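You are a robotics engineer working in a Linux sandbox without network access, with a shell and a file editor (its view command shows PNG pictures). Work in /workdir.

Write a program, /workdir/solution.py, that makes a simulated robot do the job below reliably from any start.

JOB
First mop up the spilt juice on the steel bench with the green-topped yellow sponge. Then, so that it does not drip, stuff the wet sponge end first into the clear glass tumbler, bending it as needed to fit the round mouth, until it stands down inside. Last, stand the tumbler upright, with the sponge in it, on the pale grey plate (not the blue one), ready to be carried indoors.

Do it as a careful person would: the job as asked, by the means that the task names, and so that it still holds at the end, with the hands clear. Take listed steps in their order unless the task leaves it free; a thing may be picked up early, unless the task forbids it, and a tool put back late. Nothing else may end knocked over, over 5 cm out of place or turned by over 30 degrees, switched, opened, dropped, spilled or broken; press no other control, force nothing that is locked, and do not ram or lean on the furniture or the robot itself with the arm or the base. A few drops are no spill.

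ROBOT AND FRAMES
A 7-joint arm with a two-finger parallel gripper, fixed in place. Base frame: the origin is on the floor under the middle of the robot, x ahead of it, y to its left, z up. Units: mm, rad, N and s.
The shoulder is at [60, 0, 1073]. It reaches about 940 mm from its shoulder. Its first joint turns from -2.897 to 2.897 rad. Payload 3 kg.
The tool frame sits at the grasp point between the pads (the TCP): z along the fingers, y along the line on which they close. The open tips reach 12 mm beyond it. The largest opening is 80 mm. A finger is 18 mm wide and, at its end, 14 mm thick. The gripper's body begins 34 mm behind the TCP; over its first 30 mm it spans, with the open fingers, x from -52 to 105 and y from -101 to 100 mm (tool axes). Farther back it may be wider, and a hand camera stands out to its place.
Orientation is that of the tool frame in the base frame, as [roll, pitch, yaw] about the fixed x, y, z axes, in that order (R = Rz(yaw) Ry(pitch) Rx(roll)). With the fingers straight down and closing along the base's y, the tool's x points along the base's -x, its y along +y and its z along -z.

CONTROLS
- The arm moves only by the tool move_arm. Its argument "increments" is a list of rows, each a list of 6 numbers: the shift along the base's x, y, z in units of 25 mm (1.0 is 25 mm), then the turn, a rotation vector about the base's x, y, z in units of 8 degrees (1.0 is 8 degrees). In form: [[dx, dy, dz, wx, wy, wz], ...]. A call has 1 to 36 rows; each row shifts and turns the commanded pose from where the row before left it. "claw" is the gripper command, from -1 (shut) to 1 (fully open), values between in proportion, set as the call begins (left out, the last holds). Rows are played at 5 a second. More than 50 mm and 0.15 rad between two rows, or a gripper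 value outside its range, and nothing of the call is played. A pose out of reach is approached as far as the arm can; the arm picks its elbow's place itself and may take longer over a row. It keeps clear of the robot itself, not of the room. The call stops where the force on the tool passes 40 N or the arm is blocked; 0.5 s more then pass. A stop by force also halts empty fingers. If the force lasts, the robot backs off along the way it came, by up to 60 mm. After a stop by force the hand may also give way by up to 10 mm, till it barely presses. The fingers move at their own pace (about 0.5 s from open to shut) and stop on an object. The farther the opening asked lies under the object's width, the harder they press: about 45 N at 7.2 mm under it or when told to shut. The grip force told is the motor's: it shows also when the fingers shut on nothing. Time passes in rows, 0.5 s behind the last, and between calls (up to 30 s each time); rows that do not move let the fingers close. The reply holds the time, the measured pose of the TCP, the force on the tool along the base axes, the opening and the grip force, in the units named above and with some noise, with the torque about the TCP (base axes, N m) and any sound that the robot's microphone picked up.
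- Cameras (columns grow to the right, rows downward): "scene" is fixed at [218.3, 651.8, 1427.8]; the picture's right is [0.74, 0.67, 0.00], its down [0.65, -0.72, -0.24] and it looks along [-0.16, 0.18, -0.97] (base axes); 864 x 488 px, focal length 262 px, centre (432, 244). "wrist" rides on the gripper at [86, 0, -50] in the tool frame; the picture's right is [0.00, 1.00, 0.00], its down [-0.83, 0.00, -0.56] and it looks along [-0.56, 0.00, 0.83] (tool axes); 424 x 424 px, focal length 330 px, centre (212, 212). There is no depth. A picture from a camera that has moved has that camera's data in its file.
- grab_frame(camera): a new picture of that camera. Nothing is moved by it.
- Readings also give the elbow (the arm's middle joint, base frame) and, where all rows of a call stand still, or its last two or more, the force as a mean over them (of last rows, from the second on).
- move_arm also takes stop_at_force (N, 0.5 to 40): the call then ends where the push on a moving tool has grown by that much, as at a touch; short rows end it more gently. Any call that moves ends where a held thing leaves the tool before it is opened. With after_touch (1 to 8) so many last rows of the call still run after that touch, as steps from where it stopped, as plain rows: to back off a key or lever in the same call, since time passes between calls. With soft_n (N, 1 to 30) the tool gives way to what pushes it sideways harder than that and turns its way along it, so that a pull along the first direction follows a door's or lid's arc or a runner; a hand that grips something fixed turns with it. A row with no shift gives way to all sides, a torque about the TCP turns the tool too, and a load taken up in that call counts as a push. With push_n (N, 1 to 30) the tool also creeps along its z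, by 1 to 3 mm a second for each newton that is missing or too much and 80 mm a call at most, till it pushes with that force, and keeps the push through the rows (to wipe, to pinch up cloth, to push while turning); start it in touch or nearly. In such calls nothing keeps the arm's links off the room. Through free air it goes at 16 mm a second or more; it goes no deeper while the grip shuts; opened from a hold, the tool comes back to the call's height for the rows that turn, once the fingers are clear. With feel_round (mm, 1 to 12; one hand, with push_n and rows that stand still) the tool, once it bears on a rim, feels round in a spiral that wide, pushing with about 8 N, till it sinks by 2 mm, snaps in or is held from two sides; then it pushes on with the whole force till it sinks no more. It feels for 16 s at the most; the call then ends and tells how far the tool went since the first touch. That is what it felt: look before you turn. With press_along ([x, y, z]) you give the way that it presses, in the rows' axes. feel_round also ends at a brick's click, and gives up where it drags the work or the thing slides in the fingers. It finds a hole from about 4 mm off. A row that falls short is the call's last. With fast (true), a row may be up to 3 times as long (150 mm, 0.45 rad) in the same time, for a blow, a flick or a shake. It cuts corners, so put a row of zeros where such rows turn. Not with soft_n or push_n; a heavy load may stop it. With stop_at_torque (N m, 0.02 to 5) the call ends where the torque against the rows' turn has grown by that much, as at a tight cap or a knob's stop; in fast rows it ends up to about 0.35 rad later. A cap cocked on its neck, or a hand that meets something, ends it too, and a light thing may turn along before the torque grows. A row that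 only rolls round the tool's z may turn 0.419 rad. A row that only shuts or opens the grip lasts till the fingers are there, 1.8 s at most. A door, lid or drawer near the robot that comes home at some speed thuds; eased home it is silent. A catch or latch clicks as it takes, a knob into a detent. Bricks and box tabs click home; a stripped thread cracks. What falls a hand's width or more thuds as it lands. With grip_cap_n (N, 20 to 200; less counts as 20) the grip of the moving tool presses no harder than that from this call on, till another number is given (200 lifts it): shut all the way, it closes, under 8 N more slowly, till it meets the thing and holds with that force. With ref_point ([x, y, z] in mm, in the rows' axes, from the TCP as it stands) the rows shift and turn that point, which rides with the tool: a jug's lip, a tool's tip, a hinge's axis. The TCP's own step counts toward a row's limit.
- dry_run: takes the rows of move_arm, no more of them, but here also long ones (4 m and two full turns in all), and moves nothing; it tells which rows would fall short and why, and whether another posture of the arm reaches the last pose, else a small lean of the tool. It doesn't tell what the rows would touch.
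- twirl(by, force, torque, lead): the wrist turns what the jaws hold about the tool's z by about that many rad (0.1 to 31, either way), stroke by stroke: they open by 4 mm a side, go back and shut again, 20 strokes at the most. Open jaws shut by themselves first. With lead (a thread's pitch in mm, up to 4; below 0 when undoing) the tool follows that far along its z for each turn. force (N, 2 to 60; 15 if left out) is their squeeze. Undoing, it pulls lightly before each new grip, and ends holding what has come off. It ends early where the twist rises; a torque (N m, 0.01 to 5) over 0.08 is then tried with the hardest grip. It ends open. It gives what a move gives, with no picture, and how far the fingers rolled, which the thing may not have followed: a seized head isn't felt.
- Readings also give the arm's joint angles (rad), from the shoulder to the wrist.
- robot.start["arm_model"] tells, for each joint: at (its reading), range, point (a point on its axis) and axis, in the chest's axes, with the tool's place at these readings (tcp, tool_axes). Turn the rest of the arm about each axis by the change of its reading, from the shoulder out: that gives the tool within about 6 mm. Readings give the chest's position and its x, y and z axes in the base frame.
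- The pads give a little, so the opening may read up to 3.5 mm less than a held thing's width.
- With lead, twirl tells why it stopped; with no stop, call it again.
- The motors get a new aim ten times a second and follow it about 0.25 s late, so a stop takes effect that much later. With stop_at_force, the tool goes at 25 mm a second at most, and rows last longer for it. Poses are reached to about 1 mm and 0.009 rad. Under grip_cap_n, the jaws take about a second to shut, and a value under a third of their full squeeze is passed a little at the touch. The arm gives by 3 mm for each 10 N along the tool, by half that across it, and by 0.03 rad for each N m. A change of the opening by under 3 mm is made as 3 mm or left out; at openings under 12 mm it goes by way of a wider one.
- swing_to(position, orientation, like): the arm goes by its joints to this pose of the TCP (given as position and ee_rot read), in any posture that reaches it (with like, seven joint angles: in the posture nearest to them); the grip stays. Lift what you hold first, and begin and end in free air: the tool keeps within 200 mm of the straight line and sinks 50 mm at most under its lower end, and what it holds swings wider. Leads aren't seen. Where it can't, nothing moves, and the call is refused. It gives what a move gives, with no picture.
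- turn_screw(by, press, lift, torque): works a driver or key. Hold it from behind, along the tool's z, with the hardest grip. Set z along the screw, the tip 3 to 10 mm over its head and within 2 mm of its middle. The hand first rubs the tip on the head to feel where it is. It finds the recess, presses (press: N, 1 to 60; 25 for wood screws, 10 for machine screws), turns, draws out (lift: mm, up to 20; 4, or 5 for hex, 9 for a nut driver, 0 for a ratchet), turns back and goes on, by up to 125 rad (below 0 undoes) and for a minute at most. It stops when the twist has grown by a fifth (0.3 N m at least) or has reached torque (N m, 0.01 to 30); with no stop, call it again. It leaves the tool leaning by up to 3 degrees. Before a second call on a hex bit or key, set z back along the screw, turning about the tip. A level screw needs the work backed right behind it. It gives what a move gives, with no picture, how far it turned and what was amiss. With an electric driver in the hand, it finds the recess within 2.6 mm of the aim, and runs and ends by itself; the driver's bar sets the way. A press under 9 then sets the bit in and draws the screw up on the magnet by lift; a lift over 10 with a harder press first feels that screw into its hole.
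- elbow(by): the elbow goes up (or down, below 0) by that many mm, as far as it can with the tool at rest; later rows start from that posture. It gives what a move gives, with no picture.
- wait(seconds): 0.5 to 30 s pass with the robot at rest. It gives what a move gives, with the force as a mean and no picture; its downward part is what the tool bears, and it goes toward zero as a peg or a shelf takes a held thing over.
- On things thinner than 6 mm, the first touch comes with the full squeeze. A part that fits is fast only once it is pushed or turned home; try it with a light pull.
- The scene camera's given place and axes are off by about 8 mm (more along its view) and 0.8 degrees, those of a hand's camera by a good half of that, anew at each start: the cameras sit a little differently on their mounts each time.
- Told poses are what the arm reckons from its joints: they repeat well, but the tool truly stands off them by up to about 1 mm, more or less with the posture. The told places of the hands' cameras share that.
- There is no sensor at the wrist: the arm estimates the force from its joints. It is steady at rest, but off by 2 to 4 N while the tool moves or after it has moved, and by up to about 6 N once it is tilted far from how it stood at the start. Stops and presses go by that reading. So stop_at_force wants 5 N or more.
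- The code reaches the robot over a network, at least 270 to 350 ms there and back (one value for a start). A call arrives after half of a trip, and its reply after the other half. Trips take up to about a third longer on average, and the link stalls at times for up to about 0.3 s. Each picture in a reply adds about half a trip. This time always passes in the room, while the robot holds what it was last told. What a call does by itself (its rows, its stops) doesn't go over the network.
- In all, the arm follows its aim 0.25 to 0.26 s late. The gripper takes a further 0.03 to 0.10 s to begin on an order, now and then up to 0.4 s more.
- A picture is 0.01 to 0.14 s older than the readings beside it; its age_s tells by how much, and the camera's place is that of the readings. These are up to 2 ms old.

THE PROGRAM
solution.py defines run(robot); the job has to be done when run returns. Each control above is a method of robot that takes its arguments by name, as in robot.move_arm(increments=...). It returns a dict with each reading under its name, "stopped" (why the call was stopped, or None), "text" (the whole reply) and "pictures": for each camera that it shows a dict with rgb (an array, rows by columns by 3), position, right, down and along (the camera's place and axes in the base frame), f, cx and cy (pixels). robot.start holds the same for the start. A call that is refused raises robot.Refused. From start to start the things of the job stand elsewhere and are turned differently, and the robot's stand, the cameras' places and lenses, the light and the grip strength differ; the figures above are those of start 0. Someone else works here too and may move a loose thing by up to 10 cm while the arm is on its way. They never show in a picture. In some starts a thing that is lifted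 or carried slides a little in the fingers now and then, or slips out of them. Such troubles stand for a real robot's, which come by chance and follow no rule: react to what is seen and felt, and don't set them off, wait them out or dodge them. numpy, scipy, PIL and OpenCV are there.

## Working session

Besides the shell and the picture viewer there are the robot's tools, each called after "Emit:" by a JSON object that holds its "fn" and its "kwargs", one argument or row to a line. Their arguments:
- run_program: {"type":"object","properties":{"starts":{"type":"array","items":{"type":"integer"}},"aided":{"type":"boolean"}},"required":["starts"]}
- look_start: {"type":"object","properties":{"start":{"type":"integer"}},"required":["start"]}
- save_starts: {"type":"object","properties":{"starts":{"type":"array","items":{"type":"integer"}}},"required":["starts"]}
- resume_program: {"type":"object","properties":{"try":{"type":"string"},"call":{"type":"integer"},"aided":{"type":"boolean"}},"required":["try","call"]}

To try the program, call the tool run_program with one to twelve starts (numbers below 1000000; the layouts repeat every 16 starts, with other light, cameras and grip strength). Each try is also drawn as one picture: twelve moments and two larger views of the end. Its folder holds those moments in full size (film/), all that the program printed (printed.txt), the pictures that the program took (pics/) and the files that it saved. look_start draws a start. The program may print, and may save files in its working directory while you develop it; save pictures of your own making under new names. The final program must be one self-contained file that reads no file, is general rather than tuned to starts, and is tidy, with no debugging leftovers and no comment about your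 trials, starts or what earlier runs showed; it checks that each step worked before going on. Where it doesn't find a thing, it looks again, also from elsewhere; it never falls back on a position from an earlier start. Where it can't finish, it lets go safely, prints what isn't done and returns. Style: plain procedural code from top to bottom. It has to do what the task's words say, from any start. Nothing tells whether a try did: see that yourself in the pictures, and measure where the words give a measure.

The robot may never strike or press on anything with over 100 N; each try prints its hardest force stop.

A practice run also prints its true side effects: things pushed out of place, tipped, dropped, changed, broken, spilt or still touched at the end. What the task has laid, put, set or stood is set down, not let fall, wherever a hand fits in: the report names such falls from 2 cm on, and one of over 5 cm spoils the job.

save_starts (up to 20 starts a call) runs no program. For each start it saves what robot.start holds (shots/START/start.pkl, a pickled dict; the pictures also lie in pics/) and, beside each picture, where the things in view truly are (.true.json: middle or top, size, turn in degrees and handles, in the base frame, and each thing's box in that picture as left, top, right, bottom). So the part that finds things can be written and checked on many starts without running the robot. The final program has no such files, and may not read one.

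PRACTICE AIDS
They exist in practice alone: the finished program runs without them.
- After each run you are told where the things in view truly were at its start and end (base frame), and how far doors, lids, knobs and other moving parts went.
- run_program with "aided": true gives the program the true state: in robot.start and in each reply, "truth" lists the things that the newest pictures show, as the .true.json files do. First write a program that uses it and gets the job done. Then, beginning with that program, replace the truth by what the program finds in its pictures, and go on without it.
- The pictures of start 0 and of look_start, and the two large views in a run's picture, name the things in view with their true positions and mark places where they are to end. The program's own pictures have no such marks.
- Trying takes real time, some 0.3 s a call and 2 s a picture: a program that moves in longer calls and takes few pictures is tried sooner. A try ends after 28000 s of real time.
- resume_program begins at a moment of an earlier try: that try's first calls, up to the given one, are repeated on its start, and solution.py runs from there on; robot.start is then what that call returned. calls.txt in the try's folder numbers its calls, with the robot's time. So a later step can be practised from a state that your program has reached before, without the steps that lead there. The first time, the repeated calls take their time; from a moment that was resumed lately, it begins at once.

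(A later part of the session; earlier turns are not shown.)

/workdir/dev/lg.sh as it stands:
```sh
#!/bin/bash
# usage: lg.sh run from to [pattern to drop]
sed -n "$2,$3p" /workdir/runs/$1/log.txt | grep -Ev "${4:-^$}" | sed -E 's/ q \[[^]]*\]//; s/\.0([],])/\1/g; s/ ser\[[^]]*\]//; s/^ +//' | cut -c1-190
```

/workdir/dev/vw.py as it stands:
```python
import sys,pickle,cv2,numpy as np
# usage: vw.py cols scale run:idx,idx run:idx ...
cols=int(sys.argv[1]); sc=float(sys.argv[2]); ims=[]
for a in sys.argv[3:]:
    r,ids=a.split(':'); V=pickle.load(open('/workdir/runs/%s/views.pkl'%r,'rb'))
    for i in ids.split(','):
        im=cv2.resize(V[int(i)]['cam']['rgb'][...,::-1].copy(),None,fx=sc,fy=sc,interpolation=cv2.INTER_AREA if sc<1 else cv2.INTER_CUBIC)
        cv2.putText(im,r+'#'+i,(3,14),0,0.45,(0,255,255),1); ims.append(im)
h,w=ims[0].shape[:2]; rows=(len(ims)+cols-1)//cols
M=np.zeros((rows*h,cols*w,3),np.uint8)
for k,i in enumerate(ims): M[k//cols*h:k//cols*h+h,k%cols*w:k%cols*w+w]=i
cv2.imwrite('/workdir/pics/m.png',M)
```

View /workdir/runs/011_start13/film.png

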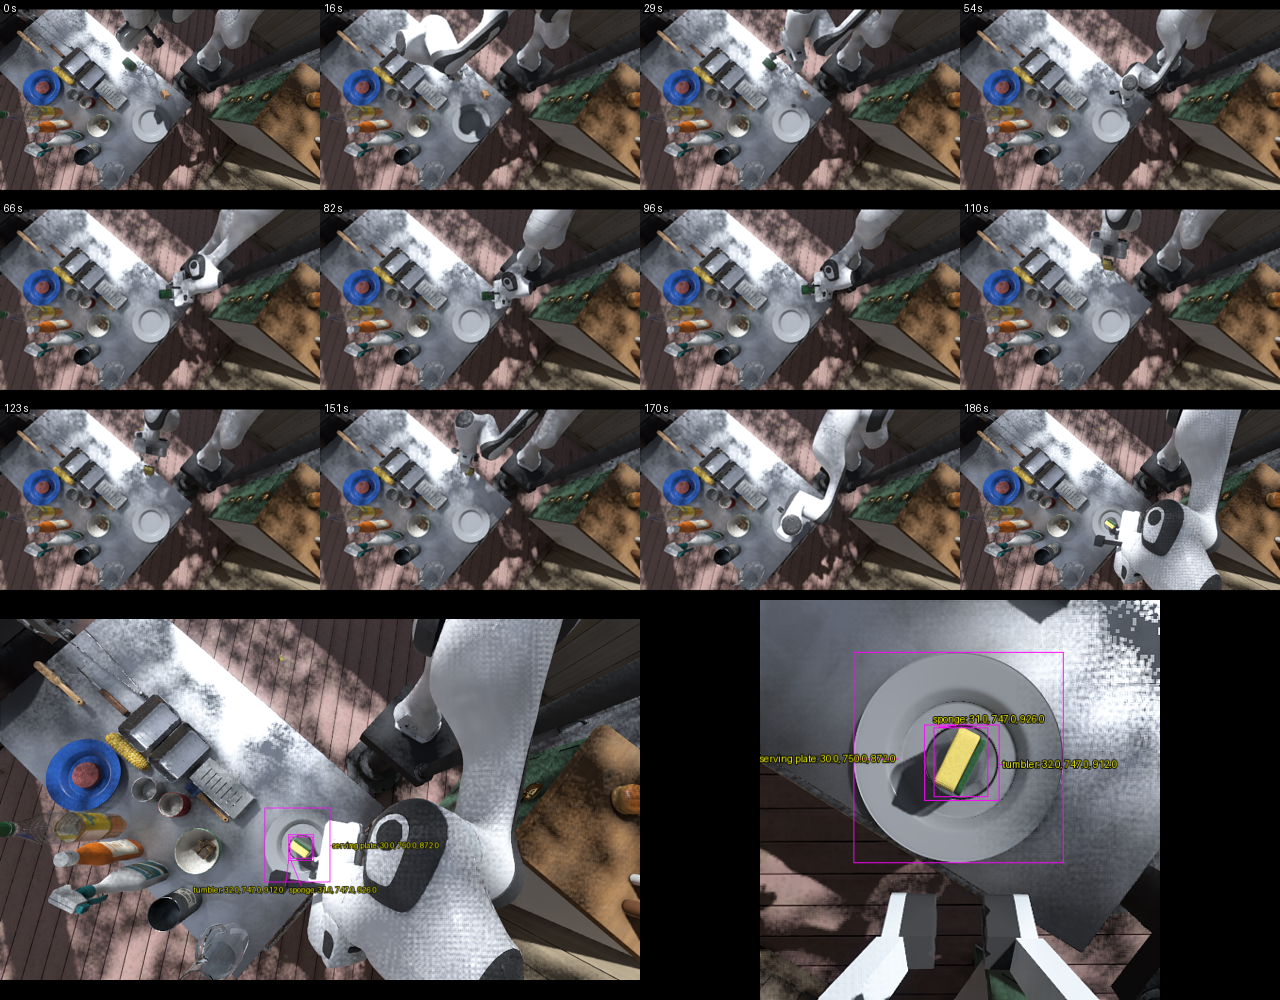

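```bash
cd /workdir && n=$(grep -n "> stuff" runs/011_start3/log.txt | head -1 | cut -d: -f1); dev/lg.sh 011_start3 $n 400
```

```text
> stuff t=108.7 
c48 look #17 spo[232, 562, 1069] tum[428, 614, 906]
= sponge_in_hand view#17 {tip:[55.1, 2.1, 62.5], along:[0.7, 0, 0.7], reach:83.16, skew:-0.12, droop:5.14, width:64.77}
c49 move_arm n=18 t=114.3 [432.7, 609.2, 1059.9] az-60 tl-45 F [0.5, -0.8, -0.3] op 46.6 gf 5.1  
c50 look #18 spo[432, 611, 1027] tum[428, 614, 906]
= sponge_in_hand view#18 {tip:[57.9, -0.1, 55.7], along:[0.8, -0, 0.6], reach:80.17, skew:0.70, droop:0.29, width:64.77}
= rim_past_sponge view#18 0.92
c51 move_arm n=5 t=116.7 [431.5, 609, 1038.5] az-61 tl-50 F [1.2, 0.4, 0.7] op 46.6 gf 4.9  
c52 move_arm n=13 t=120.1 [431.6, 609.6, 1006.8] az-61 tl-50 F [-0.3, -0.1, -0.4] op 46.6 gf 4.7  
c53 look #19 spo[429, 613, 974] tum[428, 614, 906]
= rim_past_sponge view#19 0.90
c54 move_arm n=12 t=123.8 [432, 609.8, 969.4] az-61 tl-50 F [-0.6, 0.4, 0.4] op 46.6 gf 4.9  
= lower_to  -0.38
c55 move_arm n=4 t=125.7 [432.1, 609.8, 969.5] az-61 tl-50 F [-0.7, 0.6, 0] op 79.6 gf 0.0  
c56 move_arm n=7 t=127.9 [449.1, 580.5, 1013.1] az-61 tl-50 F [-1.1, 0, -0.1] op 79.6 gf 0.1  
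> locate t=127.9 (rim, 4.00)
c57 move_arm n=18 t=132.3 [381.8, 640.4, 1066.3] az-31 tl27 F [0.3, -0.7, -0.6] op 79.6 gf 0.0  
c58 look #20 spo[428, 614, 938] tum[428, 614, 906]
= find_rim view#20 {centre:[427.8, 613.4, 950.8], radius:38.34, score:0.69}
= sponge_in_tumbler view#20 {top:[425.8, 617.4, 978.6], across:117.76}
> seat t=132.3 
c59 move_arm n=11 t=135.9 [426.6, 615.1, 1019.8] az-62 tl-0 F [-0.8, -1.4, -1.1] op 19.6 gf 0.1  
c60 look #21 spo[428, 614, 938] tum[428, 614, 906]
= find_rim view#21 None
c61 move_arm n=14 t=140.2 [427.1, 615, 973.5] az-62 tl-0 F [-0.4, -0.1, 3.1] op 19.6 gf 0.1  
= lower_to  0.72
c62 move_arm n=6 t=142.2 [426.9, 614.7, 1019.6] az-62 tl-0 F [-0.6, -0.8, -1] op 19.6 gf 0.1  
> locate t=142.2 (rim, 4.00)
c63 move_arm n=11 t=145.3 [381.8, 640.7, 1066.8] az-31 tl27 F [1.1, -0.3, -0.9] op 19.6 gf 0.0  
c64 look #22 spo[428, 614, 919] tum[428, 614, 906]
= find_rim view#22 {centre:[428, 613.4, 950.8], radius:38.26, score:0.88}
= sponge_in_tumbler view#22 {top:[426.1, 617.2, 956.1], across:114.35}
= seat  {top:[426.1, 617.2, 956.1], across:114.35}
> locate t=145.3 (plate)
c65 move_arm n=19 t=150.6 [74.8, 807, 1198.6] az89 tl27 F [0.3, 0, -0.7] op 19.6 gf 0.0  
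c66 look #23 spo[428, 614, 919] tum[428, 614, 906]
= find_plate view#23 {centre:[78.5, 858.3, 883.8], score:0.80}
> take_tumbler t=150.6 
c67 move_arm n=17 t=155.9 [444.9, 578.6, 999.7] az25 tl-22 F [-1.7, -0.3, -0.9] op 15.6 gf 0.0  
c68 look #24 spo[428, 614, 919] tum[428, 614, 906]
= find_rim view#24 {centre:[424.9, 613.7, 950.8], radius:40.26, score:0.40}
c69 move_arm n=3 t=157.9 [442.4, 578.1, 999.7] az25 tl-22 F [-1.8, -0.4, -1] op 15.6 gf 0.1  
c70 move_arm n=17 t=162.1 [442.5, 577.3, 941.9] az25 tl-22 F [-0.3, -0.5, 3.4] op 15.6 gf 0.0  
= lower_to  0.12
c71 move_arm n=3 t=163.5 [442, 578.6, 941.4] az25 tl-22 F [-0.3, -0.3, 2.4] op 15.6 gf 0.1  
c72 move_arm n=6 t=165.7 [441.6, 579, 941.7] az25 tl-22 F [-1.5, 0.4, 2.3] op 4.8 gf 27.4  
= take_tumbler  (1, -22)
> carry_to_plate t=165.7 
c73 move_arm n=21 t=170.8 [99.2, 637.9, 957.1] az-49 tl-22 F [-0.3, -0.4, -2.3] op 4.8 gf 26.9  
c74 move_arm n=16 t=174.8 [50, 833.9, 982.9] az-50 tl-22 F [-0.6, -0.7, -2.3] op 4.8 gf 27.3  
c75 look #25 spo[77, 858, 958] tum[76, 858, 946] tilt2
= find_plate view#25 None
c76 move_arm n=4 t=177.0 [50.3, 834.3, 960.5] az-50 tl-22 F [0.5, -0.2, -2.4] op 4.8 gf 27.5  
> put_tumbler_down t=177.0 
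c77 move_arm n=9 t=179.6 [49.5, 833.4, 948.6] az-50 tl-22 F [-0.8, -1.9, 2.3] op 4.8 gf 27.1  
= lower_to  2.32
c78 move_arm n=4 t=181.9 [49.2, 833.1, 949] az-50 tl-22 F [-1.3, -1.2, 0.7] op 15.6 gf 0.1  
c79 move_arm n=7 t=184.1 [50.5, 834, 980.8] az-50 tl-22 F [-0.8, 0.4, -1.7] op 15.6 gf 0.2  
c80 move_arm n=3 t=185.5 [50, 833.9, 1000.1] az-50 tl-22 F [-1.5, -0.5, -0.3] op 15.8 gf 0.0  
> locate t=185.5 (rim, 4.00)
c81 move_arm n=19 t=187.4 [49.4, 829.1, 1011.1] az-32 tl-14 F [0.1, -1.1, -1] op 15.8 gf 0.1  
c82 look #26 spo[77, 859, 926] tum[76, 858, 912]
= find_rim view#26 {centre:[74.7, 859.8, 956.8], radius:40.17, score:0.56}
= sponge_in_tumbler view#26 {top:[90.7, 842.1, 981.9], across:41.10}
> seat t=187.4 
c83 move_arm n=17 t=189.3 [50.2, 827, 1011.3] az-31 tl-13 F [-0.8, -0.7, -1.1] op 19.7 gf 0.0  
c84 look #27 spo[77, 859, 926] tum[76, 858, 912]
= find_rim view#27 {centre:[75, 859.8, 956.8], radius:40.02, score:0.56}
c85 move_arm n=14 t=191.2 [50.2, 825.3, 1009.8] az-30 tl-12 F [-0.2, -0.1, -1.4] op 19.7 gf 0.0  
= lower_to  28.40
> locate t=191.2 (rim, 4.00)
c86 move_arm n=16 t=192.4 [50.1, 822.9, 1010.7] az-27 tl-12 F [1.4, -0.8, 0] op 19.7 gf 0.1  
c87 look #28 spo[77, 859, 926] tum[76, 858, 912]
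= find_rim view#28 {centre:[75.1, 859.8, 956.8], radius:40.12, score:0.60}
= sponge_in_tumbler view#28 {top:[91.8, 842.5, 982.3], across:41.92}
c88 move_arm n=16 t=194.3 [51.2, 820.8, 1010.3] az-26 tl-11 F [-0.2, -0.6, -0.4] op 19.7 gf 0.0  
c89 look #29 spo[77, 859, 926] tum[76, 858, 912]
= find_rim view#29 {centre:[74.9, 859.5, 956.8], radius:40.02, score:0.59}
c90 move_arm n=15 t=196.2 [50.8, 818.9, 1008.7] az-25 tl-10 F [-0.7, -0.6, 0.5] op 19.7 gf 0.0  
= lower_to  27.30
> locate t=196.2 (rim, 4.00)
c91 move_arm n=15 t=197.5 [50.7, 816.5, 1009.6] az-23 tl-9 F [0, -1.4, -0.3] op 19.7 gf 0.0  
c92 look #30 spo[77, 859, 926] tum[76, 858, 912]
= find_rim view#30 {centre:[74.7, 860, 956.8], radius:40.17, score:0.59}
= sponge_in_tumbler view#30 {top:[92.2, 843.1, 982.8], across:42.50}
c93 move_arm n=16 t=199.5 [51.5, 815.2, 1009.2] az-21 tl-8 F [-1.6, -0.7, 0.3] op 19.7 gf 0.0  
c94 look #31 spo[77, 859, 926] tum[76, 858, 912]
= find_rim view#31 {centre:[74.9, 859, 956.8], radius:39.74, score:0.58}
c95 move_arm n=15 t=201.6 [53.8, 812.7, 1007.5] az-19 tl-7 F [-0.5, -0.5, 0.8] op 19.7 gf 0.0  
= lower_to  26.10
> locate t=201.6 (rim, 4.00)
c96 move_arm n=14 t=203.0 [53.5, 809.7, 1010.2] az-14 tl-5 F [-0.1, -0.5, -1.1] op 19.7 gf 0.1  
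c97 look #32 spo[77, 859, 926] tum[76, 858, 912]
= find_rim view#32 {centre:[75, 858.7, 956.8], radius:39.65, score:0.59}
= sponge_in_tumbler view#32 {top:[92.2, 844.7, 983.1], across:43.89}
PRINT Setback: the sponge does not stand down in the tumbler
> let_go t=203.0 
> locate t=203.0 (rim, 4.00)
c98 move_arm n=36 t=205.5 [51.9, 807.3, 1015] az-39 tl-3 F [-0.6, 0.8, -0.2] op 19.7 gf 0.0  
PRINT Setback: row 1 steps farther than a row can; nothing moved
> let_go t=205.5 
> locate t=205.5 (rim, 4.00)
c100 look #33 spo[77, 859, 926] tum[76, 858, 912]
= find_rim view#33 {centre:[74.8, 859.8, 956.8], radius:40.27, score:0.51}
= sponge_in_tumbler view#33 {top:[88.5, 836.8, 984.8], across:37.83}
> seat t=205.5 
c101 move_arm n=5 t=207.5 [55, 808.1, 1009.6] az-40 tl-3 F [0, -0.2, 0.3] op 19.7 gf 0.0  
c102 look #34 spo[77, 859, 926] tum[76, 858, 912]
= find_rim view#34 None
c103 move_arm n=15 t=209.6 [56, 806.3, 1006.6] az-36 tl-1 F [-0.3, 0.1, -0.3] op 19.7 gf 0.0  
= lower_to  25.20
> locate t=209.6 (rim, 4.00)
c104 move_arm n=36 t=211.2 [56, 803.8, 1009.4] az-44 tl-1 F [0.2, -0.2, -0.1] op 19.7 gf 0.0  
PRINT Setback: row 1 steps farther than a row can; nothing moved
> let_go t=211.2 
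> locate t=211.2 (rim, 4.00)
c106 look #35 spo[77, 859, 926] tum[76, 858, 912]
= find_rim view#35 None
c107 move_arm n=8 t=214.7 [12.3, 730.4, 1182.1] az-43 tl-5 F [-0.6, -0.9, 0.6] op 19.7 gf 0.2  
c108 look #36 spo[77, 859, 926] tum[76, 858, 912]
= find_rim view#36 None
c109 move_arm n=9 t=218.1 [13.8, 518.7, 1213.9] az-85 tl10 F [0.5, -0.8, -0.6] op 19.7 gf 0.1  
c110 look #37 spo[77, 859, 926] tum[76, 858, 912]
= find_rim view#37 None
c111 move_arm n=10 t=221.9 [262, 501.4, 1214] az-112 tl10 F [0.8, -0.9, -0.7] op 19.7 gf 0.1  
c112 look #38 spo[77, 859, 926] tum[76, 858, 912]
= find_rim view#38 None
c113 move_arm n=9 t=225.6 [468, 454.3, 1214.7] az-132 tl5 F [-1.1, -1.4, -0.1] op 19.7 gf 0.1  
c114 look #39 spo[77, 859, 926] tum[76, 858, 912]
= find_rim view#39 None
c115 move_arm n=17 t=230.9 [378.8, 554.7, 1214.7] az-30 tl20 F [0.8, -1.6, -0.4] op 19.7 gf 0.0  
c116 look #40 spo[77, 859, 926] tum[76, 858, 912]
= find_rim view#40 None
c117 move_arm n=11 t=235.1 [114, 638.3, 1214.3] az-5 tl20 F [0.1, -1.5, -0.4] op 19.7 gf 0.1  
c118 look #41 spo[77, 859, 926] tum[76, 858, 912]
= find_rim view#41 {centre:[76.7, 858.3, 956.8], radius:39.27, score:0.46}
c119 move_arm n=11 t=239.2 [48, 813.2, 1073.1] az59 tl27 F [-0.8, -0.3, -0.5] op 19.7 gf 0.1  
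c120 look #42 spo[77, 859, 926] tum[76, 858, 912]
= find_rim view#42 {centre:[76.1, 857.6, 956.8], radius:38.30, score:0.83}
= sponge_in_tumbler view#42 {top:[80, 862, 958.8], across:44.64}
> locate t=239.2 (plate)
c121 move_arm n=7 t=242.1 [76.2, 804.5, 1199.8] az89 tl27 F [0, 0.7, -0.7] op 19.7 gf 0.0  
c122 look #43 spo[77, 859, 926] tum[76, 858, 912]
= find_plate view#43 {centre:[76, 858.3, 883.8], score:0.83}
PRINT Done: the juice is mopped up and the tumbler stands on the grey plate with the sponge in it.
```

```bash
cd /workdir && grep -E "^ *c(7[2-9]|8[0-9]|9[0-9]) move" runs/011_start3/log.txt | sed -E 's/ F \[[^]]*\]//; s/^ +//' | cut -c1-170; sed -n 80,83p runs/011_start3/calls.txt; python3 dev/vw.py 3 1 011_start3:20,22,24,25,42,21
```

```text
c72 move_arm n=6 t=165.7 [441.6, 579.0, 941.7] az25 tl-22 op 4.8 gf 27.4 q [0.5, 0.9, 0.7, 1.2, -0.3, 1.5, -2.4]  
c73 move_arm n=21 t=170.8 [99.2, 637.9, 957.1] az-49 tl-22 op 4.8 gf 26.9 q [0.8, 0.4, 0.7, 2.1, 0.0, 0.5, -0.9]  
c74 move_arm n=16 t=174.8 [50.0, 833.9, 982.9] az-50 tl-22 op 4.8 gf 27.3 q [1.2, 0.9, 0.5, 1.1, -0.2, 0.9, -0.6]  
c76 move_arm n=4 t=177.0 [50.3, 834.3, 960.5] az-50 tl-22 op 4.8 gf 27.5 q [1.2, 1.0, 0.5, 1.1, -0.2, 0.9, -0.6]  
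c77 move_arm n=9 t=179.6 [49.5, 833.4, 948.6] az-50 tl-22 op 4.8 gf 27.1 q [1.2, 1.0, 0.5, 1.1, -0.3, 0.8, -0.6]  
c78 move_arm n=4 t=181.9 [49.2, 833.1, 949.0] az-50 tl-22 op 15.6 gf 0.1 q [1.2, 1.0, 0.5, 1.1, -0.3, 0.8, -0.6]  
c79 move_arm n=7 t=184.1 [50.5, 834.0, 980.8] az-50 tl-22 op 15.6 gf 0.2 q [1.2, 1.0, 0.5, 1.0, -0.2, 0.9, -0.6]  
c80 move_arm n=3 t=185.5 [50.0, 833.9, 1000.1] az-50 tl-22 op 15.8 gf 0.0 q [1.2, 0.9, 0.5, 1.0, -0.2, 0.9, -0.6]  
c81 move_arm n=19 t=187.4 [49.4, 829.1, 1011.1] az-32 tl-14 op 15.8 gf 0.1 q [1.4, 1.2, 0.5, 0.4, -0.3, 1.4, -1.0]  
c83 move_arm n=17 t=189.3 [50.2, 827.0, 1011.3] az-31 tl-13 op 19.7 gf 0.0 q [1.4, 1.2, 0.5, 0.4, -0.3, 1.4, -1.0]  
c85 move_arm n=14 t=191.2 [50.2, 825.3, 1009.8] az-30 tl-12 op 19.7 gf 0.0 q [1.4, 1.2, 0.5, 0.5, -0.3, 1.4, -1.0]  
c86 move_arm n=16 t=192.4 [50.1, 822.9, 1010.7] az-27 tl-12 op 19.7 gf 0.1 q [1.4, 1.2, 0.5, 0.4, -0.3, 1.4, -1.0]  
c88 move_arm n=16 t=194.3 [51.2, 820.8, 1010.3] az-26 tl-11 op 19.7 gf 0.0 q [1.4, 1.2, 0.5, 0.4, -0.3, 1.4, -1.1]  
c90 move_arm n=15 t=196.2 [50.8, 818.9, 1008.7] az-25 tl-10 op 19.7 gf 0.0 q [1.4, 1.2, 0.5, 0.4, -0.3, 1.5, -1.1]  
c91 move_arm n=15 t=197.5 [50.7, 816.5, 1009.6] az-23 tl-9 op 19.7 gf 0.0 q [1.4, 1.1, 0.3, 0.5, -0.2, 1.4, -1.1]  
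c93 move_arm n=16 t=199.5 [51.5, 815.2, 1009.2] az-21 tl-8 op 19.7 gf 0.0 q [1.5, 1.1, 0.3, 0.5, -0.2, 1.4, -1.2]  
c95 move_arm n=15 t=201.6 [53.8, 812.7, 1007.5] az-19 tl-7 op 19.7 gf 0.0 q [1.5, 1.1, 0.3, 0.5, -0.1, 1.5, -1.2]  
c96 move_arm n=14 t=203.0 [53.5, 809.7, 1010.2] az-14 tl-5 op 19.7 gf 0.1 q [1.5, 1.1, 0.2, 0.5, -0.1, 1.5, -1.3]  
c98 move_arm n=36 t=205.5 [51.9, 807.3, 1015.0] az-39 tl-3 op 19.7 gf 0.0 q [1.6, 1.1, 0.1, 0.5, -0.1, 1.5, -0.9]  
80 185.5 s move_arm
81 187.4 s move_arm
82 187.7 s grab_frame
83 189.3 s move_arm
```

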